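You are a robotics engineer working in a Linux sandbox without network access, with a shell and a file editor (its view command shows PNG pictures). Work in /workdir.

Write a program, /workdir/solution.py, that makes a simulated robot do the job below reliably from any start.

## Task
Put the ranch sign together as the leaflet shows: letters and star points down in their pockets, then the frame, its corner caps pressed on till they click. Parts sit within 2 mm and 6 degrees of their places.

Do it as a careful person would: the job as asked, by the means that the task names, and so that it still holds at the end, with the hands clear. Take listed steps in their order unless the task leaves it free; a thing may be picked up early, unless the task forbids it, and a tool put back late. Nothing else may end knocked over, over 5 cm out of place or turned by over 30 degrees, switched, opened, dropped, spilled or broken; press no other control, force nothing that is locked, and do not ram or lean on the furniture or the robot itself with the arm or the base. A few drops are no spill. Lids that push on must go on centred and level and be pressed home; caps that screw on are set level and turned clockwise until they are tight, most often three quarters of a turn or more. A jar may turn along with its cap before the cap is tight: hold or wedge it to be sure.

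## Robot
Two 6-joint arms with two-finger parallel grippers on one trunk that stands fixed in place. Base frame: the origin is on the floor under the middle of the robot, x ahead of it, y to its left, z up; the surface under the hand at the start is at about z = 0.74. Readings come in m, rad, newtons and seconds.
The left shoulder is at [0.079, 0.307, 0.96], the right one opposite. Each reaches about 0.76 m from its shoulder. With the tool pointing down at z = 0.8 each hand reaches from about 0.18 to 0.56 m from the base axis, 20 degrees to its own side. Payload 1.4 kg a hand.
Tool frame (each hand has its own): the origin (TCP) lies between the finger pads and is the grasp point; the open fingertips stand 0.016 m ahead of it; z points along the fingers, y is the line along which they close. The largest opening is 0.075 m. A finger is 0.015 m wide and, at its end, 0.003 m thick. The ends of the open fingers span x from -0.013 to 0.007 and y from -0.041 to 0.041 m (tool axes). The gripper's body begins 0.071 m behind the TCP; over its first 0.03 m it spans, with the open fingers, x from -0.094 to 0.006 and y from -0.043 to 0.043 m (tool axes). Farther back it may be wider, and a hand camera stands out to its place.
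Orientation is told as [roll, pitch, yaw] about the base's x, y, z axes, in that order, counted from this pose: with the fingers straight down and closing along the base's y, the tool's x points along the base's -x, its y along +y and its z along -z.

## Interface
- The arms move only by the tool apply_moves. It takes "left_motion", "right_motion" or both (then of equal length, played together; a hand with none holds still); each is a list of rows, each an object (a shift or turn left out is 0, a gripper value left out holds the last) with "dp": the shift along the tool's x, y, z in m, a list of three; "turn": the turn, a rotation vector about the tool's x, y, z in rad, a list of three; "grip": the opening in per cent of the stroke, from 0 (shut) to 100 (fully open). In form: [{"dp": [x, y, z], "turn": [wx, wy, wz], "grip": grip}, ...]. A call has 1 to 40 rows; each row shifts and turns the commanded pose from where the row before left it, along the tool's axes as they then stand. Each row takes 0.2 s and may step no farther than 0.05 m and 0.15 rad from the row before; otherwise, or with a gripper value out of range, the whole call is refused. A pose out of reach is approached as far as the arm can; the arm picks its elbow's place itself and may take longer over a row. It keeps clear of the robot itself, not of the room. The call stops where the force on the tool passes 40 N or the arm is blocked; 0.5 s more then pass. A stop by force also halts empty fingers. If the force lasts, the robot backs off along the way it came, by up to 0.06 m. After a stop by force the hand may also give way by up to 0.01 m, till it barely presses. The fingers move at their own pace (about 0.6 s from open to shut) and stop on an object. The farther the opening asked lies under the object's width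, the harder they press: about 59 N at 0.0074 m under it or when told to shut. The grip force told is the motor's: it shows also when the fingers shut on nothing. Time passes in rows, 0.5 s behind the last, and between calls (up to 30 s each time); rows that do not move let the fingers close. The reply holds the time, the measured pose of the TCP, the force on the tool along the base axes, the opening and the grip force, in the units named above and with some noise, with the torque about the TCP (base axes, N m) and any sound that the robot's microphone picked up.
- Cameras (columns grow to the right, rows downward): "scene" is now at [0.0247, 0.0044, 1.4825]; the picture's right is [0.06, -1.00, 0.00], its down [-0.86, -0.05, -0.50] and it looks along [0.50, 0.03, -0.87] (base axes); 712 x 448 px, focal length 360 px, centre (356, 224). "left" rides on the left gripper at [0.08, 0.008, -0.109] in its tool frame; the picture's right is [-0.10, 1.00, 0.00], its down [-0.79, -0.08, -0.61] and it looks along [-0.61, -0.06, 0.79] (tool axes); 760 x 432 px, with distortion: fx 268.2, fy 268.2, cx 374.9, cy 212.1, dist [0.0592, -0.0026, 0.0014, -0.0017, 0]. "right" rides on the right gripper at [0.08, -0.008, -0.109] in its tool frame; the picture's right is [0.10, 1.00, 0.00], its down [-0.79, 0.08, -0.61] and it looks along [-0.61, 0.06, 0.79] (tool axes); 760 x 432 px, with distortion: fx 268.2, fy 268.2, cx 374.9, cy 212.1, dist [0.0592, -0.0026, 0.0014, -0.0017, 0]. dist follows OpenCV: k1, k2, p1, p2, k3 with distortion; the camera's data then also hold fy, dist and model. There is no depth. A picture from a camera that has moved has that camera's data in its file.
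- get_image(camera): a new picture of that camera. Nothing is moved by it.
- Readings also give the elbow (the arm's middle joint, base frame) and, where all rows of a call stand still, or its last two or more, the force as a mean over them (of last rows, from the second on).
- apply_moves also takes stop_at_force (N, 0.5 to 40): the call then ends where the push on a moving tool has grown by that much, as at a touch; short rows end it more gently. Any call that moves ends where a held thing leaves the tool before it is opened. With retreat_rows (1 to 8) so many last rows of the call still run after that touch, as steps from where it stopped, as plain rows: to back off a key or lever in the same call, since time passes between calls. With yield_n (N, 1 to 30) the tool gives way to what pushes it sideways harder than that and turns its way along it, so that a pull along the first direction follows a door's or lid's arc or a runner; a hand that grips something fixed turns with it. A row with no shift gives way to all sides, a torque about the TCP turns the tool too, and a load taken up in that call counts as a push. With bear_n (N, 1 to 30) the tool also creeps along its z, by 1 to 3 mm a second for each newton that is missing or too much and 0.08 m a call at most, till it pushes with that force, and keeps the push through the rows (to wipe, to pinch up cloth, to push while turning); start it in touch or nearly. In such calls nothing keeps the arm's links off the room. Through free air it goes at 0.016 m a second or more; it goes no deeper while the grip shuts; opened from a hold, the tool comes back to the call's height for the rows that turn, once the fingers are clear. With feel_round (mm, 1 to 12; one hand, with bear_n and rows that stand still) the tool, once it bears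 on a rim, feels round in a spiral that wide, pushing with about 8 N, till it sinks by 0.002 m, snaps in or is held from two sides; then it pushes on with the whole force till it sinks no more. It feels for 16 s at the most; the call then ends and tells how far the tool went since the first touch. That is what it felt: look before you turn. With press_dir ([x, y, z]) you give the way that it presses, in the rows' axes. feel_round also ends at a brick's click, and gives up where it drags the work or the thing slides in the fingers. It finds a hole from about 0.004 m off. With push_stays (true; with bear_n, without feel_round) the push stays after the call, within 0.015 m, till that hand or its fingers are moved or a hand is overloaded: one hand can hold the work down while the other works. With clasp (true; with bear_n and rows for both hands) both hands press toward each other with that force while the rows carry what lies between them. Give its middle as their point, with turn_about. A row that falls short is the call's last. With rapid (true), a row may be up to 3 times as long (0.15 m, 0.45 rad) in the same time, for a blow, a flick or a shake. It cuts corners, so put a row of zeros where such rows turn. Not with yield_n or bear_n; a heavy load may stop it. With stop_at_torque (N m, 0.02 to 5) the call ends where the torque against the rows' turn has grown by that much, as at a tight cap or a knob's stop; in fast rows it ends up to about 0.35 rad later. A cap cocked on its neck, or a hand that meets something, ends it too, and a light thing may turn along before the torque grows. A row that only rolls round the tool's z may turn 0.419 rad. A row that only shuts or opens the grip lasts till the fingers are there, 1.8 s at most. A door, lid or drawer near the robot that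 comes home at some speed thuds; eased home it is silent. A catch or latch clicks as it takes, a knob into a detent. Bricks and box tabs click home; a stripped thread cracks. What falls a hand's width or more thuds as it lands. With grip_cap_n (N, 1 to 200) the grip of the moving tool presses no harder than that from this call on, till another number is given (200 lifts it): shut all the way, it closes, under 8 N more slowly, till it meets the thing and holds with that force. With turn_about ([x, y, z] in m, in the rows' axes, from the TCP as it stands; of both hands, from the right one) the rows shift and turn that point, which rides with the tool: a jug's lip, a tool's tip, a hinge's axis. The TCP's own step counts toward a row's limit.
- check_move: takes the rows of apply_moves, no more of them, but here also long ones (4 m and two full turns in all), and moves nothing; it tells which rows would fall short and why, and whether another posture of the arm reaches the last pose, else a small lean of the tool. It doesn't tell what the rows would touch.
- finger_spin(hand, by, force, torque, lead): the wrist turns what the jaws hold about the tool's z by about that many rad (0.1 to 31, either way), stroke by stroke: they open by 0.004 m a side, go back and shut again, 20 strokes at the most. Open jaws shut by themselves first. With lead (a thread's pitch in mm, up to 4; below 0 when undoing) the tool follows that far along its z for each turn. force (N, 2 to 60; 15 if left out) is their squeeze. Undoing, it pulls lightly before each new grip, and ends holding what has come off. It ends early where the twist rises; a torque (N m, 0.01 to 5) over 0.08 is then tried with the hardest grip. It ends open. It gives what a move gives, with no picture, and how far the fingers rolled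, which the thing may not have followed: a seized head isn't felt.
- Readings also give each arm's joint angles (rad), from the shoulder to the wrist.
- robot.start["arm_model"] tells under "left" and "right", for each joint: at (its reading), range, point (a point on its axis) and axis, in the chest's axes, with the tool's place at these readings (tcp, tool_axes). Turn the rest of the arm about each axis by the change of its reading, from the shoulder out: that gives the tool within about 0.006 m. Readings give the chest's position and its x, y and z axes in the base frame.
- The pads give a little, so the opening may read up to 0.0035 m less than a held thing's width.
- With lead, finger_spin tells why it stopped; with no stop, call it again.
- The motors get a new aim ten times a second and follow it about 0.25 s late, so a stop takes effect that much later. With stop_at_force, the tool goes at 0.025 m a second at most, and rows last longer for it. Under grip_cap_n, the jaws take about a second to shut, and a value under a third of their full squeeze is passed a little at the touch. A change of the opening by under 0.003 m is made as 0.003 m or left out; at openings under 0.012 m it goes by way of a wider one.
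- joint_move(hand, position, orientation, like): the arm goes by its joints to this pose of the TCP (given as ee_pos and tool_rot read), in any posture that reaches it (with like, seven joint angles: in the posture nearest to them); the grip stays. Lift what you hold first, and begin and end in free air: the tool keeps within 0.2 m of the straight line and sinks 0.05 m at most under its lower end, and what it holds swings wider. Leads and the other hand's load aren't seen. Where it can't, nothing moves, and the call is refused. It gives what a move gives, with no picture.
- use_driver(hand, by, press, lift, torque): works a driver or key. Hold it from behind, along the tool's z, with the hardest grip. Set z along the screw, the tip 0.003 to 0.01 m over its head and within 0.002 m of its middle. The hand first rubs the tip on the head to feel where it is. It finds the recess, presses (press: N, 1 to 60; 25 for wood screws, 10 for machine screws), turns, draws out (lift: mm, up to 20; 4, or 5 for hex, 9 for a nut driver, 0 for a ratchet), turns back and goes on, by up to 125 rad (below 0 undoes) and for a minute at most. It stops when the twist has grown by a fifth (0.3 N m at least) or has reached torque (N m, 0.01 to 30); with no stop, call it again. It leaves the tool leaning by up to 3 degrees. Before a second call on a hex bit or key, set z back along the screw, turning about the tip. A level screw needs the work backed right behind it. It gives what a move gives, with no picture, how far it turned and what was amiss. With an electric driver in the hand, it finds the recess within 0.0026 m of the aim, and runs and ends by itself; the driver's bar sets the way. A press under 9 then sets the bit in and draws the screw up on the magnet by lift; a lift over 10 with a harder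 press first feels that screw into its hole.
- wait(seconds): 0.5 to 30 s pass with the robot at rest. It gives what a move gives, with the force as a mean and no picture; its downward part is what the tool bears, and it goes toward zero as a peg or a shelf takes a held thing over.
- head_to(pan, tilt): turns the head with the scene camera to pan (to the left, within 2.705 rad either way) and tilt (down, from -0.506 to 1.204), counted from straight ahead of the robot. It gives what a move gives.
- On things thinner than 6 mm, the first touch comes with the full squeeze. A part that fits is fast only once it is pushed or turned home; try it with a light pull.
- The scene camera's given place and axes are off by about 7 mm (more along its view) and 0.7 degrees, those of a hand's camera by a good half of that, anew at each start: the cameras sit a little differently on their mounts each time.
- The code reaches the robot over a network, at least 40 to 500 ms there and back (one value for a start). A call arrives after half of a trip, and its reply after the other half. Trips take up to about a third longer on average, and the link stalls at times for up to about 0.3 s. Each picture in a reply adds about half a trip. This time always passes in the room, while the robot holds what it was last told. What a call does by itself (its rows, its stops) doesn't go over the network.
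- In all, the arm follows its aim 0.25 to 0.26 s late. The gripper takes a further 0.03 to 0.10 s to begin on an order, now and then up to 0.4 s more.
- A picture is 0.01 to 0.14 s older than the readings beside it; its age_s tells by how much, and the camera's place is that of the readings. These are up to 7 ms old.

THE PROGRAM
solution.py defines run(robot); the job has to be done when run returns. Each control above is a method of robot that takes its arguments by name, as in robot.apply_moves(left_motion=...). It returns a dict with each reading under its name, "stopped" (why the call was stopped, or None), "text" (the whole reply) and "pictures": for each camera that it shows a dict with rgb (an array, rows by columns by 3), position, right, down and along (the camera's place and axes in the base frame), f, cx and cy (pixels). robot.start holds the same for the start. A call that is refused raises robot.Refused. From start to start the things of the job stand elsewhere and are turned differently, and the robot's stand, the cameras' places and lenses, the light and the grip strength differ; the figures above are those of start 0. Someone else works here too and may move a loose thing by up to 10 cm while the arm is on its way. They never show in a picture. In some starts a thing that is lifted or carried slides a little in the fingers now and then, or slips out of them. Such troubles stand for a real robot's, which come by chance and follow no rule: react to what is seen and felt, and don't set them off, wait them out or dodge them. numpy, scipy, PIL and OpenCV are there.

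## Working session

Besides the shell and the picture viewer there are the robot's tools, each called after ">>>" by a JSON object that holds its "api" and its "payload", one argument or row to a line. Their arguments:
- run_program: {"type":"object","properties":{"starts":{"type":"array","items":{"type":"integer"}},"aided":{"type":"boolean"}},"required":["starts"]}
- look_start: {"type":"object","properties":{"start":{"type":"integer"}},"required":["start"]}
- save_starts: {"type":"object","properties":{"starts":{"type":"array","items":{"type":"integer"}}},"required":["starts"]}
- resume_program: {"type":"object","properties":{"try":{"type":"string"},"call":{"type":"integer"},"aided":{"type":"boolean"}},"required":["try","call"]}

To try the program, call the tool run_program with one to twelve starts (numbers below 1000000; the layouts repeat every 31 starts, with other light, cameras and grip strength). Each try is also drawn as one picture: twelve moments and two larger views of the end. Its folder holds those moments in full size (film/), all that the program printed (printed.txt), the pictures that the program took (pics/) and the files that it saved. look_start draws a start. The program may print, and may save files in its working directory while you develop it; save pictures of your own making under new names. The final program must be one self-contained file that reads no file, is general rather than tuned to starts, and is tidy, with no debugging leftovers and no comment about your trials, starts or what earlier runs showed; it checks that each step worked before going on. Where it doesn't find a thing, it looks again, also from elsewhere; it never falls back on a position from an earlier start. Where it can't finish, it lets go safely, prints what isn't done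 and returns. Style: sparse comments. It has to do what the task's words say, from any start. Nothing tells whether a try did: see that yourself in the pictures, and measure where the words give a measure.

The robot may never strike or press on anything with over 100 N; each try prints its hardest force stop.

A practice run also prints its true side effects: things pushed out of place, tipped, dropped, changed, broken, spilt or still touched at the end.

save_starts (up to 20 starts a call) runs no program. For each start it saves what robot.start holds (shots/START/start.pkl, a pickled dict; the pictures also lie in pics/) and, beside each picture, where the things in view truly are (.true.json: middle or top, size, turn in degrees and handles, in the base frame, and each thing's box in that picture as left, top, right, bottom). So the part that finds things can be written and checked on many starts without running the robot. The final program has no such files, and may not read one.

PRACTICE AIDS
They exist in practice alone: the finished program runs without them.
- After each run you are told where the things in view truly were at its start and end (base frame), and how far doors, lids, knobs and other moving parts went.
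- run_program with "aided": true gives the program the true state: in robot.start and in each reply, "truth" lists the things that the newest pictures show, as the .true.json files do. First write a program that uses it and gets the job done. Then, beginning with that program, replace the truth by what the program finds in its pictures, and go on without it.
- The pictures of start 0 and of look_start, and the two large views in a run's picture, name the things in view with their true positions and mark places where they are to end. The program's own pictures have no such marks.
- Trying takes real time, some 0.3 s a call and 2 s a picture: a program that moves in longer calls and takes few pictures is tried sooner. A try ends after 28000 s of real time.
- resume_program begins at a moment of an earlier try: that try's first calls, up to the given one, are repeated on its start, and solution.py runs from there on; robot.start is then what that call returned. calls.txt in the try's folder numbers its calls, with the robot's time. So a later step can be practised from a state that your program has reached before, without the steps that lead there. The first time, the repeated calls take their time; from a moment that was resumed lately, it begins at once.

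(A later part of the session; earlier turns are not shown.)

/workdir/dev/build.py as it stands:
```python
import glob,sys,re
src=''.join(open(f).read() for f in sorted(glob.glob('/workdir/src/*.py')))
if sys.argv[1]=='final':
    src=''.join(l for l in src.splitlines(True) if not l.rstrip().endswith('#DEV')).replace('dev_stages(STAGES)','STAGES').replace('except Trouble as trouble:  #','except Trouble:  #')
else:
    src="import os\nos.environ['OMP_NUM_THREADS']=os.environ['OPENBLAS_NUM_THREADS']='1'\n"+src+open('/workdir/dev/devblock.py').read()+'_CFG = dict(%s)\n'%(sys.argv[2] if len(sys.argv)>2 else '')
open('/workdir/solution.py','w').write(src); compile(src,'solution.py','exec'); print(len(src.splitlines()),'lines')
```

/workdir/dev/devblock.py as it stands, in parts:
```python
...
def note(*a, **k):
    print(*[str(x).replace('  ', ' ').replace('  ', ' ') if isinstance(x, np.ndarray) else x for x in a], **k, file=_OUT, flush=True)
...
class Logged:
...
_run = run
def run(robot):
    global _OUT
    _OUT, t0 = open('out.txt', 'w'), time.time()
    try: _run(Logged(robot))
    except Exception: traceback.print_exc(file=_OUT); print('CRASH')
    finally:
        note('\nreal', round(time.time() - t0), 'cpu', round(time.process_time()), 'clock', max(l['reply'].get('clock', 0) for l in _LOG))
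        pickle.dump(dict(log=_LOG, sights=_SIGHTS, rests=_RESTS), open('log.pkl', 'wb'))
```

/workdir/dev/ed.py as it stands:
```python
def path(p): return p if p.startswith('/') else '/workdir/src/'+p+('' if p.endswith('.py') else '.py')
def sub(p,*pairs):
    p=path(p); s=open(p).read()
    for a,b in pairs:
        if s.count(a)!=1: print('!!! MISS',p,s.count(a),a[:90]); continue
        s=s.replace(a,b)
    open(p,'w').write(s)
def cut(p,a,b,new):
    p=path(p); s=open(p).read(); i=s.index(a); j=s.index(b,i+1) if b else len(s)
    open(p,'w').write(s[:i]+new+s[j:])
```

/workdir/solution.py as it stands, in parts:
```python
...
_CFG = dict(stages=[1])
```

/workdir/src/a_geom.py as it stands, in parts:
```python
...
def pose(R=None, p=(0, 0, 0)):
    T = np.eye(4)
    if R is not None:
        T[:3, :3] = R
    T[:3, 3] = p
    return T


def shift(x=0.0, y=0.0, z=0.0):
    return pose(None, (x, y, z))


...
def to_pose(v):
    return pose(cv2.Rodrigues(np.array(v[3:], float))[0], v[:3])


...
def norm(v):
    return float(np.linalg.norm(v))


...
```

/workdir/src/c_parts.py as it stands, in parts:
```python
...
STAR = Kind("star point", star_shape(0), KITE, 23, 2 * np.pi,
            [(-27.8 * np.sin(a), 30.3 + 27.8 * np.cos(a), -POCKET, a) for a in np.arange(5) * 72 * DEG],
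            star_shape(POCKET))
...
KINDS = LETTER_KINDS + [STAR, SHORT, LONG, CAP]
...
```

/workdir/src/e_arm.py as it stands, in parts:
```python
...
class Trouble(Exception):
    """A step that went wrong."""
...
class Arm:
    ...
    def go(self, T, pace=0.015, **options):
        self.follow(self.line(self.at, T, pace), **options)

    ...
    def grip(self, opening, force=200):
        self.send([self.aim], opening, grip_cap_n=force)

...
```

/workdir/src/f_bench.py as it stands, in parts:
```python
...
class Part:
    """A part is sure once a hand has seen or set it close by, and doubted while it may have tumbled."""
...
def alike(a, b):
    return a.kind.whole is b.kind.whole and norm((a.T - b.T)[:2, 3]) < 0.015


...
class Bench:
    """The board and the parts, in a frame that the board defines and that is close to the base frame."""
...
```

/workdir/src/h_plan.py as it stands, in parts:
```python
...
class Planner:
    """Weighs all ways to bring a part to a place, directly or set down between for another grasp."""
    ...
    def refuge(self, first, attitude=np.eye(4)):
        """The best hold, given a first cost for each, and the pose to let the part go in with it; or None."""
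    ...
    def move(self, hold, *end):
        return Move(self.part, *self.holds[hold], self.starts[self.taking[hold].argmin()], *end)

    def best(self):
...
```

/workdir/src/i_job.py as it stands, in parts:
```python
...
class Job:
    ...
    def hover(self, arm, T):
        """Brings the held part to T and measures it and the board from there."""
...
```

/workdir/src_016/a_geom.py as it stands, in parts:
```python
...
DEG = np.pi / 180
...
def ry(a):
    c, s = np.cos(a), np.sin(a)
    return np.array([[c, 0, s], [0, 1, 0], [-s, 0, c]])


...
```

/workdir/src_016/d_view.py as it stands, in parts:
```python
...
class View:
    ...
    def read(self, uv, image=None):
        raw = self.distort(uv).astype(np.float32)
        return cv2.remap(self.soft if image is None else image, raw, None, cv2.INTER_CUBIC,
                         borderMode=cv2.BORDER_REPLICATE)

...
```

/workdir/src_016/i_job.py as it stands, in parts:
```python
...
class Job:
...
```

```bash
cd /workdir/dev; cat >> devblock.py <<'E'
def _modes():
    if _CFG.get('far'):
        ignored, loose, look = [], Bench.loose, Job.look
        def far_look(job):
            first = job.bench is None
            look(job)
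            if first:
                ignored.extend(Part(p.kind, p.T) for p in job.bench.parts if p.score < .68 or
                               min(norm((p.T[:3, 3] - a.body.shoulder)[:2]) for a in job.arms) < .63 or Planner(job.bench, job.arms, p, job.sour).best())
        Job.look = far_look
        Bench.loose = lambda b, kinds=KINDS: [p for p in loose(b, kinds) if kinds is KINDS or not any(alike(p, q) for q in ignored)]
        Bench.lacking = lambda b, kinds: [p.kind for p in b.loose(kinds)]
    if _CFG.get('drop'):
        fit_in, left = Job.fit_in, list(_CFG['drop'])
        def dropping(job, move):
            arm, part = move.arm, move.part
            todo = [d for d in left if d[0] == part.kind.name[:3]]
            if not todo: return fit_in(job, move)
            left.remove(todo[0])
            _, how, height = todo[0]
            if how == 'place':
                T = shift(z=height) @ move.end @ to_pose([0.004, 0.01, 0, 0.2, 0.3, 0.2])
            else:
                planner = Planner(job.bench, job.arms, part, job.sour)
                A = shift(z=height) @ pose(ry(how * DEG) if part.kind is STAR else ry(how * DEG))
                T = planner.refuge(np.where([hold == (arm, move.grasp) for hold in planner.holds], 0, np.inf), A)
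                if not T: note('NO DROP SPOT'); return fit_in(job, move)
                T = T[1]
            job.hover(arm, T)
            arm.grip(0.06)
            arm.go(shift(*(0.03 * T[:3, 2] + (0, 0, 0.02))) @ arm.at)
            arm.held = None
            raise Trouble('DROPPED ON PURPOSE')
        Job.fit_in = dropping
E
python - <<'E'
from ed import *
sub('/workdir/dev/devblock.py',("    try: _run(Logged(robot))","    _modes()\n    try: _run(Logged(robot))"))
E
python build.py dev "far=1"
```

```text
2161 lines
```

>>> {"api": "run_program", "payload": {
  "starts": [42,48,50,33,38,49],
  "aided": true
}}

```text
start 42: the program ran to its end; ended at 232 s after 102 calls; force stops 0; side effects: none; picture: runs/017_start42/film.png
truly, at the start (base frame, m): wooden r letter middle [0.546, -0.386, 0.749], turned -33.0 degrees; wooden a letter middle [0.588, -0.223, 0.749], turned 168.0 degrees; wooden n letter middle [0.473, -0.147, 0.749], turned -78.0 degrees; wooden c letter middle [0.307, 0.016, 0.749], turned -134.0 degrees; wooden h letter middle [0.423, -0.311, 0.749], turned -6.0 degrees; star point middle [0.311, -0.151, 0.751], turned 157.0 degrees; star point middle [0.419, -0.38, 0.751], turned 144.0 degrees; star point middle [0.789, -0.166, 0.751], turned 101.0 degrees; star point middle [0.345, -0.261, 0.751], turned 131.0 degrees; star point middle [0.631, -0.294, 0.751], turned -135.0 degrees; short frame rail middle [0.5, 0.322, 0.748], turned -7.0 degrees; long frame rail middle [0.563, 0.598, 0.748], turned -11.0 degrees; short frame rail middle [0.55, 0.411, 0.748], turned -176.0 degrees; long frame rail middle [0.601, 0.5, 0.748], turned -3.0 degrees; corner cap middle [0.359, -0.142, 0.748], turned 74.0 degrees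; corner cap middle [0.564, -0.143, 0.748], turned 17.0 degrees
truly, at the end (base frame, m): wooden r letter middle [0.546, -0.386, 0.749], turned -33.0 degrees; wooden a letter middle [0.588, -0.223, 0.749], turned 168.0 degrees; wooden n letter middle [0.473, -0.147, 0.749], turned -78.0 degrees; wooden c letter middle [0.307, 0.016, 0.749], turned -134.0 degrees; wooden h letter middle [0.423, -0.311, 0.749], turned -6.0 degrees; star point middle [0.311, -0.151, 0.751], turned 157.0 degrees; star point middle [0.419, -0.38, 0.751], turned 144.0 degrees; star point middle [0.524, 0.127, 0.764], turned -18.0 degrees; star point middle [0.345, -0.261, 0.751], turned 131.0 degrees; star point middle [0.631, -0.294, 0.751], turned -135.0 degrees; short frame rail middle [0.5, 0.322, 0.748], turned -7.0 degrees; long frame rail middle [0.563, 0.598, 0.748], turned -11.0 degrees; short frame rail middle [0.55, 0.411, 0.748], turned -176.0 degrees; long frame rail middle [0.601, 0.5, 0.748], turned -3.0 degrees; corner cap middle [0.359, -0.142, 0.748], turned 74.0 degrees; corner cap middle [0.564, -0.143, 0.748], turned 17.0 degrees

start 48: the program ran to its end; ended at 1026 s after 474 calls; force stops 0; side effects: none; picture: runs/017_start48/film.png
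truly, at the start (base frame, m): wooden r letter middle [0.413, -0.201, 0.749], turned -149.0 degrees; wooden a letter middle [0.524, -0.052, 0.749], turned -113.0 degrees; wooden n letter middle [0.314, -0.131, 0.749], turned 165.0 degrees; wooden c letter middle [0.306, 0.011, 0.749], turned 98.0 degrees; wooden h letter middle [0.565, -0.198, 0.749], turned -77.0 degrees; star point middle [0.43, -0.119, 0.751], turned 177.0 degrees; star point middle [0.381, -0.295, 0.751], turned -139.0 degrees; star point middle [0.31, -0.066, 0.751], turned -70.0 degrees; star point middle [0.376, -0.076, 0.751], turned -8.0 degrees; star point middle [0.725, 0.011, 0.751], turned -114.0 degrees; short frame rail middle [0.492, 0.476, 0.748], turned -175.0 degrees; long frame rail middle [0.555, 0.539, 0.748], turned -177.0 degrees; short frame rail middle [0.464, 0.704, 0.748], turned 24.0 degrees; long frame rail middle [0.492, 0.596, 0.748], turned 3.0 degrees; corner cap middle [0.594, -0.04, 0.748], turned 39.0 degrees; corner cap middle [0.562, -0.309, 0.748], turned 82.0 degrees
truly, at the end (base frame, m): wooden r letter middle [0.413, -0.201, 0.749], turned -149.0 degrees; wooden a letter middle [0.52, -0.054, 0.749], turned -112.0 degrees; wooden n letter middle [0.314, -0.131, 0.749], turned 165.0 degrees; wooden c letter middle [0.306, 0.011, 0.749], turned 98.0 degrees; wooden h letter middle [0.591, -0.188, 0.749], turned -72.0 degrees; star point middle [0.43, -0.119, 0.751], turned 177.0 degrees; star point middle [0.381, -0.295, 0.751], turned -139.0 degrees; star point middle [0.31, -0.066, 0.751], turned -70.0 degrees; star point middle [0.376, -0.076, 0.751], turned -8.0 degrees; star point middle [0.551, -0.112, 0.748], turned 96.0 degrees; short frame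 rail middle [0.492, 0.476, 0.748], turned -175.0 degrees; long frame rail middle [0.555, 0.539, 0.748], turned -177.0 degrees; short frame rail middle [0.464, 0.704, 0.748], turned 24.0 degrees; long frame rail middle [0.492, 0.596, 0.748], turned 3.0 degrees; corner cap middle [0.594, -0.04, 0.748], turned 39.0 degrees; corner cap middle [0.562, -0.309, 0.748], turned 82.0 degrees
Not done. Still to be placed: C x1, A x1, N x1, R x1, star point x5, H x1, cap x4, long rail x2, short rail x2

start 50: the program ran to its end; ended at 161 s after 117 calls; force stops 0; side effects: none; picture: runs/017_start50/film.png
truly, at the start (base frame, m): wooden r letter middle [0.59, -0.415, 0.749], turned 103.0 degrees; wooden a letter middle [0.32, 0.049, 0.749], turned -20.0 degrees; wooden n letter middle [0.702, -0.354, 0.749], turned -173.0 degrees; wooden c letter middle [0.36, -0.239, 0.749], turned 168.0 degrees; wooden h letter middle [0.363, -0.323, 0.749], turned 145.0 degrees; star point middle [0.367, -0.422, 0.751], turned 29.0 degrees; star point middle [0.468, -0.246, 0.751], turned 94.0 degrees; star point middle [0.487, -0.526, 0.751], turned -82.0 degrees; star point middle [0.784, -0.192, 0.751], turned 7.0 degrees; star point middle [0.664, -0.483, 0.751], turned -84.0 degrees; short frame rail middle [0.422, 0.257, 0.748], turned -12.0 degrees; long frame rail middle [0.527, 0.361, 0.748], turned 0.0 degrees; short frame rail middle [0.6, 0.48, 0.748], turned -175.0 degrees; long frame rail middle [0.451, 0.409, 0.748], turned -1.0 degrees; corner cap middle [0.551, -0.234, 0.748], turned -173.0 degrees; corner cap middle [0.744, -0.286, 0.748], turned 175.0 degrees
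truly, at the end (base frame, m): wooden r letter middle [0.59, -0.415, 0.749], turned 103.0 degrees; wooden a letter middle [0.32, 0.049, 0.749], turned -20.0 degrees; wooden n letter middle [0.702, -0.354, 0.749], turned -173.0 degrees; wooden c letter middle [0.36, -0.239, 0.749], turned 168.0 degrees; wooden h letter middle [0.363, -0.323, 0.749], turned 145.0 degrees; star point middle [0.367, -0.422, 0.751], turned 29.0 degrees; star point middle [0.468, -0.246, 0.751], turned 94.0 degrees; star point middle [0.487, -0.526, 0.751], turned -82.0 degrees; star point middle [0.784, -0.192, 0.751], turned 7.0 degrees; star point middle [0.664, -0.483, 0.751], turned -84.0 degrees; short frame rail middle [0.422, 0.257, 0.748], turned -12.0 degrees; long frame rail middle [0.527, 0.361, 0.748], turned 0.0 degrees; short frame rail middle [0.6, 0.48, 0.748], turned -175.0 degrees; long frame rail middle [0.451, 0.409, 0.748], turned -1.0 degrees; corner cap middle [0.551, -0.234, 0.748], turned -173.0 degrees; corner cap middle [0.744, -0.286, 0.748], turned 175.0 degrees
Not done. Still to be placed: star point x5, N x1, A x1, R x1, H x1, C x1, cap x4, long rail x2, short rail x2

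start 33: the program ran to its end; ended at 235 s after 119 calls; force stops 0; side effects: none; picture: runs/017_start33/film.png
truly, at the start (base frame, m): wooden r letter middle [0.509, -0.17, 0.749], turned 137.0 degrees; wooden a letter middle [0.562, -0.321, 0.749], turned -78.0 degrees; wooden n letter middle [0.344, -0.28, 0.749], turned 177.0 degrees; wooden c letter middle [0.337, -0.372, 0.749], turned 179.0 degrees; wooden h letter middle [0.46, -0.279, 0.749], turned -9.0 degrees; star point middle [0.41, -0.393, 0.751], turned -5.0 degrees; star point middle [0.611, -0.21, 0.751], turned -172.0 degrees; star point middle [0.275, -0.101, 0.751], turned 150.0 degrees; star point middle [0.273, -0.168, 0.751], turned 79.0 degrees; star point middle [0.762, -0.216, 0.751], turned 23.0 degrees; short frame rail middle [0.363, 0.282, 0.748], turned 6.0 degrees; long frame rail middle [0.441, 0.403, 0.748], turned -179.0 degrees; short frame rail middle [0.395, 0.35, 0.748], turned 5.0 degrees; long frame rail middle [0.476, 0.505, 0.748], turned 12.0 degrees; corner cap middle [0.544, -0.393, 0.748], turned 42.0 degrees; corner cap middle [0.336, -0.169, 0.748], turned 61.0 degrees
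truly, at the end (base frame, m): wooden r letter middle [0.509, -0.17, 0.749], turned 137.0 degrees; wooden a letter middle [0.562, -0.321, 0.749], turned -78.0 degrees; wooden n letter middle [0.344, -0.28, 0.749], turned 177.0 degrees; wooden c letter middle [0.337, -0.372, 0.749], turned 179.0 degrees; wooden h letter middle [0.46, -0.279, 0.749], turned -9.0 degrees; star point middle [0.41, -0.393, 0.751], turned -5.0 degrees; star point middle [0.609, -0.21, 0.751], turned -174.0 degrees; star point middle [0.275, -0.101, 0.751], turned 150.0 degrees; star point middle [0.273, -0.168, 0.751], turned 79.0 degrees; star point middle [0.473, 0.077, 0.764], turned -18.0 degrees; short frame rail middle [0.363, 0.282, 0.748], turned 6.0 degrees; long frame rail middle [0.441, 0.403, 0.748], turned -179.0 degrees; short frame rail middle [0.395, 0.35, 0.748], turned 5.0 degrees; long frame rail middle [0.476, 0.505, 0.748], turned 12.0 degrees; corner cap middle [0.544, -0.393, 0.748], turned 42.0 degrees; corner cap middle [0.336, -0.169, 0.748], turned 61.0 degrees

start 38: the program ran to its end; ended at 501 s after 210 calls; force stops 0; side effects: none; picture: runs/017_start38/film.png
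truly, at the start (base frame, m): wooden r letter middle [0.413, -0.292, 0.749], turned 48.0 degrees; wooden a letter middle [0.439, -0.409, 0.749], turned 34.0 degrees; wooden n letter middle [0.361, -0.05, 0.749], turned -119.0 degrees; wooden c letter middle [0.357, 0.044, 0.749], turned -167.0 degrees; wooden h letter middle [0.688, -0.403, 0.749], turned 134.0 degrees; star point middle [0.765, -0.179, 0.751], turned -49.0 degrees; star point middle [0.617, -0.119, 0.751], turned -107.0 degrees; star point middle [0.558, -0.291, 0.751], turned -22.0 degrees; star point middle [0.482, -0.139, 0.751], turned -11.0 degrees; star point middle [0.421, -0.18, 0.751], turned -130.0 degrees; short frame rail middle [0.595, 0.332, 0.748], turned -4.0 degrees; long frame rail middle [0.582, 0.448, 0.748], turned -3.0 degrees; short frame rail middle [0.488, 0.4, 0.748], turned 1.0 degrees; long frame rail middle [0.675, 0.596, 0.748], turned -40.0 degrees; corner cap middle [0.627, -0.354, 0.748], turned -20.0 degrees; corner cap middle [0.641, -0.205, 0.748], turned 15.0 degrees
truly, at the end (base frame, m): wooden r letter middle [0.413, -0.292, 0.749], turned 48.0 degrees; wooden a letter middle [0.439, -0.409, 0.749], turned 34.0 degrees; wooden n letter middle [0.361, -0.05, 0.749], turned -119.0 degrees; wooden c letter middle [0.357, 0.044, 0.749], turned -167.0 degrees; wooden h letter middle [0.688, -0.403, 0.749], turned 134.0 degrees; star point middle [0.574, 0.127, 0.764], turned -18.0 degrees; star point middle [0.617, -0.119, 0.751], turned -107.0 degrees; star point middle [0.558, -0.291, 0.751], turned -22.0 degrees; star point middle [0.482, -0.139, 0.751], turned -11.0 degrees; star point middle [0.421, -0.18, 0.751], turned -130.0 degrees; short frame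 rail middle [0.595, 0.332, 0.748], turned -4.0 degrees; long frame rail middle [0.562, 0.458, 0.748], turned -3.0 degrees; short frame rail middle [0.488, 0.4, 0.748], turned 1.0 degrees; long frame rail middle [0.571, 0.602, 0.748], turned -52.0 degrees; corner cap middle [0.627, -0.354, 0.748], turned -20.0 degrees; corner cap middle [0.641, -0.205, 0.748], turned 15.0 degrees
Not done. Still to be placed: long rail x2, H x1, N x1, star point x4, A x1, C x1, R x1, cap x4, short rail x2

start 49: the program ran to its end; ended at 397 s after 211 calls; force stops 0; side effects: none; picture: runs/017_start49/film.png
truly, at the start (base frame, m): wooden r letter middle [0.384, -0.327, 0.749], turned 11.0 degrees; wooden a letter middle [0.39, -0.083, 0.749], turned -76.0 degrees; wooden n letter middle [0.616, -0.35, 0.749], turned -33.0 degrees; wooden c letter middle [0.304, -0.051, 0.749], turned -106.0 degrees; wooden h letter middle [0.737, -0.191, 0.749], turned 139.0 degrees; star point middle [0.501, -0.23, 0.751], turned 90.0 degrees; star point middle [0.299, -0.127, 0.751], turned -147.0 degrees; star point middle [0.324, -0.242, 0.751], turned -82.0 degrees; star point middle [0.574, -0.164, 0.751], turned 72.0 degrees; star point middle [0.471, -0.388, 0.751], turned 36.0 degrees; short frame rail middle [0.493, 0.387, 0.748], turned 4.0 degrees; long frame rail middle [0.505, 0.645, 0.748], turned -168.0 degrees; short frame rail middle [0.495, 0.457, 0.748], turned 1.0 degrees; long frame rail middle [0.561, 0.534, 0.748], turned -11.0 degrees; corner cap middle [0.399, -0.188, 0.748], turned 100.0 degrees; corner cap middle [0.386, -0.14, 0.748], turned -153.0 degrees
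truly, at the end (base frame, m): wooden r letter middle [0.384, -0.327, 0.749], turned 11.0 degrees; wooden a letter middle [0.39, -0.083, 0.749], turned -76.0 degrees; wooden n letter middle [0.616, -0.35, 0.749], turned -33.0 degrees; wooden c letter middle [0.304, -0.051, 0.749], turned -106.0 degrees; wooden h letter middle [0.431, 0.048, 0.762], turned 90.0 degrees; star point middle [0.501, -0.23, 0.751], turned 90.0 degrees; star point middle [0.299, -0.127, 0.751], turned -147.0 degrees; star point middle [0.324, -0.242, 0.751], turned -82.0 degrees; star point middle [0.574, -0.164, 0.751], turned 72.0 degrees; star point middle [0.471, -0.388, 0.751], turned 36.0 degrees; short frame rail middle [0.493, 0.387, 0.748], turned 4.0 degrees; long frame rail middle [0.505, 0.645, 0.748], turned -168.0 degrees; short frame rail middle [0.495, 0.457, 0.748], turned 1.0 degrees; long frame rail middle [0.561, 0.534, 0.748], turned -11.0 degrees; corner cap middle [0.399, -0.188, 0.748], turned 100.0 degrees; corner cap middle [0.386, -0.14, 0.748], turned -153.0 degrees
```

```bash
cd /workdir/dev; cat > sv.py <<'E'
import sys,re,glob
for run in sorted(glob.glob('/workdir/runs/'+sys.argv[1])):
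    s=open(run+'/out.txt').read(); print('==',run[14:])
    s=re.sub(r'\(via[^)]*\) |look \[[^\]]*\] \d+ \d+ \w+ |\bb0\.00/0 |np\.float64|/\d+','',s)
    s=re.sub(r'\[([^\]\(]*)\]',lambda m:'['+' '.join('%g'%round(float(x),1 if abs(float(x))>1 or '.' not in x or len(x.split('.')[1])<3 else 3) for x in m.group(1).split())+']' if re.fullmatch(r'[-\d. e]+',m.group(1)) else m.group(0),s)
    s=re.sub(r'\n\s*\n','\n',s); s=re.sub(r'\n\[\]','',s); s=s.replace('star point','st')
    a,b=(list(map(int,sys.argv[2:]))+[5000])[:2] if len(sys.argv)>3 else (0,int(sys.argv[2]) if len(sys.argv)>2 else 5000)
    print(s[a:b])
E
python sv.py 017_start42 3000; python sv.py 017_start50 1500; python sv.py 017_start33 4000
```

```text
== 017_start42
[]
8 DRAG st right 66 [0.797 -0.172] [0 -8.2 22.8] #8 b0.86 d17.9 #10 b0.89 d2.9 #12 b0.83 d2.9 #14 b0.85 d3.1 calibrated right 4
#16 p0.71 [4.1 2.6 -3.7] #18 p0.67 [-0.3 -3.8 -0.2] #20 p0.41 [-0.3 -0.3 -0] over [-0.767 0.268 7.6] on [-0.744 0.055 -1.6] #23 off [-41.7 -24 0.514]
#25 [('st', 0.93, True)]
56 EXAMINE st [0.759 -0.194] #31 r [(0.61, 0), (0.44, 0), (0.43, 0), (0.37, 0)] lean 0.61 1 is 0 TRUTH z0.751 tilt 0
62 DRAG st right 56 [0.761 -0.2] [0 -8.2 22.8] #33 p0.75 [0.3 2 0.2] #35 p0.75 [-0.2 0.2 -0.2] #37 p0.47 [-0.1 0.2 0] over [0.635 -0.095 9.6] on [0.185 0.303 -1.3] #40 off [-47.2 18.3 -1.1]
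#42 [('st', 0.95, True)]
97 EXAMINE st [0.713 -0.176] #48 b0.91 d1.6 r [(0.67, 0), (0.36, 5), (0.3, 5), (0.28, 0)] is 0 TRUTH z0.751 tilt 0
103 st right lean 41 to None #50 p0.66 [0.4 -2.2 -0.9] #52 p0.53 [0 -0.2 0.2] miss [3.8 0.5 1.1] miss [1.5 1.9 0.8] miss [-2.5 -1.2 1.4] miss [-5.3 -0.6 -3.7] 
TROUBLE the fingers don't get down round the part
[('st', 0.94, True)]
126 EXAMINE st [0.713 -0.176] #60 b0.88 d0.8 r [(0.67, 0), (0.36, 6), (0.35, 5), (0.35, 5)] is 0 TRUTH z0.751 tilt 0
132 st right lean 46 to None #62 p0.69 [1 2.3 -0.5] #64 p0.50 [-0 -0.2 0.1] miss [0.6 -0.8 1.2] w-1.0 w-1.4 
#68 b0.92 d4.0 h0.46|0.44 [-0.4 -0.2 0.8 -0.5 -0.3 0.9] down [1.8 -1.7 -1 -0.4 -0.3 -0.1]
158 st left lean 0 to 1 (resync [23.8 -20.8 24.2 -3.4 -0.2 4] )
#75 b0.89 d10.4 #77 b0.87 d2.3 #79 b0.89 d2.3 #81 b0.90 d1.5 calibrated left 4
#83 b0.95 d0.9 p0.91 [-2.5 1.2 0.1] #85 p0.71 [-0 -0.1 -0] miss [-0.2 -1.3 0.2] w-1.0 w-1.4 
  try 0 #89 b0.83 d2.7 h0.67 [-0.4 -0.1 0.9 0.4 -1.7 -0.2] end [-0.5 0.4 -0.6 0 0.2 0.3] HOME
#93 b0.77 d2.7 s0.79 rise 0.9   LEFT True TRUTH z0.764 tilt 0
#95 b0.87 d0.7 s0.77 rise 0.0 inspected st 1 1
real 249 cpu 35 clock 231.1

== 017_start50
[]
7 DRAG st right 60 [0.799 -0.188] [0.197 -2.3 21.8] #8 b0.90 d15.0 #10 b0.88 d2.3 #12 b0.86 d1.4 #14 b0.90 d1.9 calibrated right 4
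TROUBLE! no hand gets a view of the part
[('st', 0.92, True)]
26 EXAMINE st [0.799 -0.188] 
TROUBLE! no hand gets a view of the part
[('st', 0.92, True)]
28 EXAMINE st [0.799 -0.188] 
TROUBLE! no hand gets a view of the part
[('st', 0.92, True)]
31 EXAMINE st [0.799 -0.188] 
TROUBLE! no hand gets a view of the part
[('st', 0.92, True)]
34 EXAMINE st [0.799 -0.188] 
TROUBLE! no hand gets a view of the part
[('st', 0.92, True)]
37 EXAMINE st [0.799 -0.188] 
TROUBLE! no hand gets a view of the part
[('st', 0.92, True)]
39 EXAMINE st [0.799 -0.188] 
TROUBLE! no hand gets a view of the part
[('st', 0.91, True)]
42 EXAMINE st [0.799 -0.188] 
TROUBLE! no hand gets a view of the part
[('st', 0.92, True)]
44 EXAMINE st [0.799 -0.188] 
TROUBLE! no hand gets a view of the part
[('st', 0.92, True)]
46 EXAMINE st [0.799 -0.188] 
TROUBLE! no hand gets a view of the part
[('st', 0.92, True)]
49 EXAMINE st [0.799 -0.188] 
TROUBLE! no hand gets a view of the part
[('st', 0.92, True)]
52 EXAMINE st [0.799 -0.188] 
TROUBLE! no hand gets a view of the part
[('st', 0.92, True)]
55 EXAMINE st [0.799 -0.188] 
TROUBLE! no hand gets a view of the part
[('st', 0.92, True)]
58 EXAMINE st [0.799 -0.188] 
TROUBLE! no hand gets a view of the part
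[('st', 0.91, True)]
61 EXAMINE st [0.799 -0.188] 
TROUBLE! no hand gets a view of the part
[('st', 0.92, True)]
63 EXAMINE st [0
== 017_start33
[]
8 DRAG st right 52 [0.8 -0.209] [10.8 -8.1 17.5] #8 b0.90 d10.5 #10 b0.82 d1.9 #12 b0.91 d2.1 #14 b0.88 d0.5 calibrated right 4
#16 p0.95 [-2.7 3.5 3.1] #18 p0.71 [5.2 -2.1 -2.5] #20 p0.58 [0.4 -0.2 -0.2] over [1.4 -0.859 13.8] on [0.022 -0.675 -2.4] #23 off [-49.9 -0.888 -0.841]
#25 [('st', 0.89, True)]
49 EXAMINE st [0.714 -0.213] #31 r [(0.88, 0), (0.88, 0), (0.78, 0), (0.77, 0)] is 0 TRUTH z0.751 tilt 0
55 DRAG st right 47 [0.714 -0.206] [10.8 -8.1 17.5] #33 p0.98 [-2 0.4 -0.7] #35 p0.76 [0.3 -1.4 -1.6] #37 p0.61 [-0 -0.1 -0.2] over [-0.004 -0.227 10.7] on [-0.213 0.129 -2.5] #40 off [-50 -0.977 0.167]
#42 [('st', 0.87, True)]
82 EXAMINE st [0.665 -0.215] #48 b0.99 d1.6 r [(0.9, 0), (0.9, 0), (0.89, 0), (0.73, 0)] is 0 TRUTH z0.751 tilt 0
87 DRAG st right 30 [0.667 -0.212] [10.2 -9 17.5] #50 b0.99 d0.1 p0.99 [-5 1 -0.9] #52 p0.79 [1.8 -1.2 -1.7] #54 p0.79 [0.1 -0.1 -0.2] over [-0.9 -0.6 9.6] on [-0.331 -0.838 -3.4] #57 off [-31.3 4.1 -4.1]
#59 [('st', 0.69, True)]
117 EXAMINE st [0.631 -0.213] #65 b0.79 d1.4 r [(0.67, 0), (0.67, 0), (0.64, 0), (0.44, 5)] is 0 TRUTH z0.751 tilt 0
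123 st right lean 35 to 3 #67 p0.69 [1.9 0.8 -2.3] #69 p0.49 [-0.1 -0.1 0.1] miss [3 0.4 0.6] miss [-2 0.2 1.2] miss [0.6 0 -2.3] miss [3.4 -0.2 -2.9] 
TROUBLE the fingers don't get down round the part
[('st', 0.68, True)]
143 EXAMINE st [0.629 -0.213] #77 b0.78 d1.1 r [(0.68, 0), (0.67, 0), (0.66, 0), (0.44, 5)] is 0 TRUTH z0.751 tilt 0
148 st right lean 41 to None #79 p0.70 [-0.2 1.7 -1.4] #81 p0.49 [0.1 -0.2 0] miss [0.7 -0.1 0.2] w-0.9 w-1.7 
#85 b0.70 d3.0 h0.34|0.53 [-2.3 -0.6 3.6 0.1 -0.5 -0.1] down [-0.6 -1.5 -1.4 -0.3 0.1 -0.2]
173 st left lean 0 to 1 #91 b0.90 d5.9 #93 b0.88 d1.6 #95 b0.92 d1.8 #97 b0.88 d1.0 calibrated left 4
#99 b0.87 d1.6 p0.91 [-2.4 1.7 0.9] #101 p0.81 [-0.4 0.5 -0.1] miss [0.4 2.6 -0.2] miss [-0.5 0.2 0.2] w-0.9 w-1.7 
  try 0 #106 b0.83 d2.6 h0.60|0.59 [1.9 -0.3 0.5 0.6 -1.3 -1.4] end [-0.6 -0.9 -1 -0.3 0.1 0.3] HOME
#110 b0.76 d1.2 s0.78 rise 0.9   LEFT True TRUTH z0.764 tilt 0
#112 b0.83 d0.6 s0.64 rise 0.2 inspected st 1 1
real 272 cpu 42 clock 235.0
```

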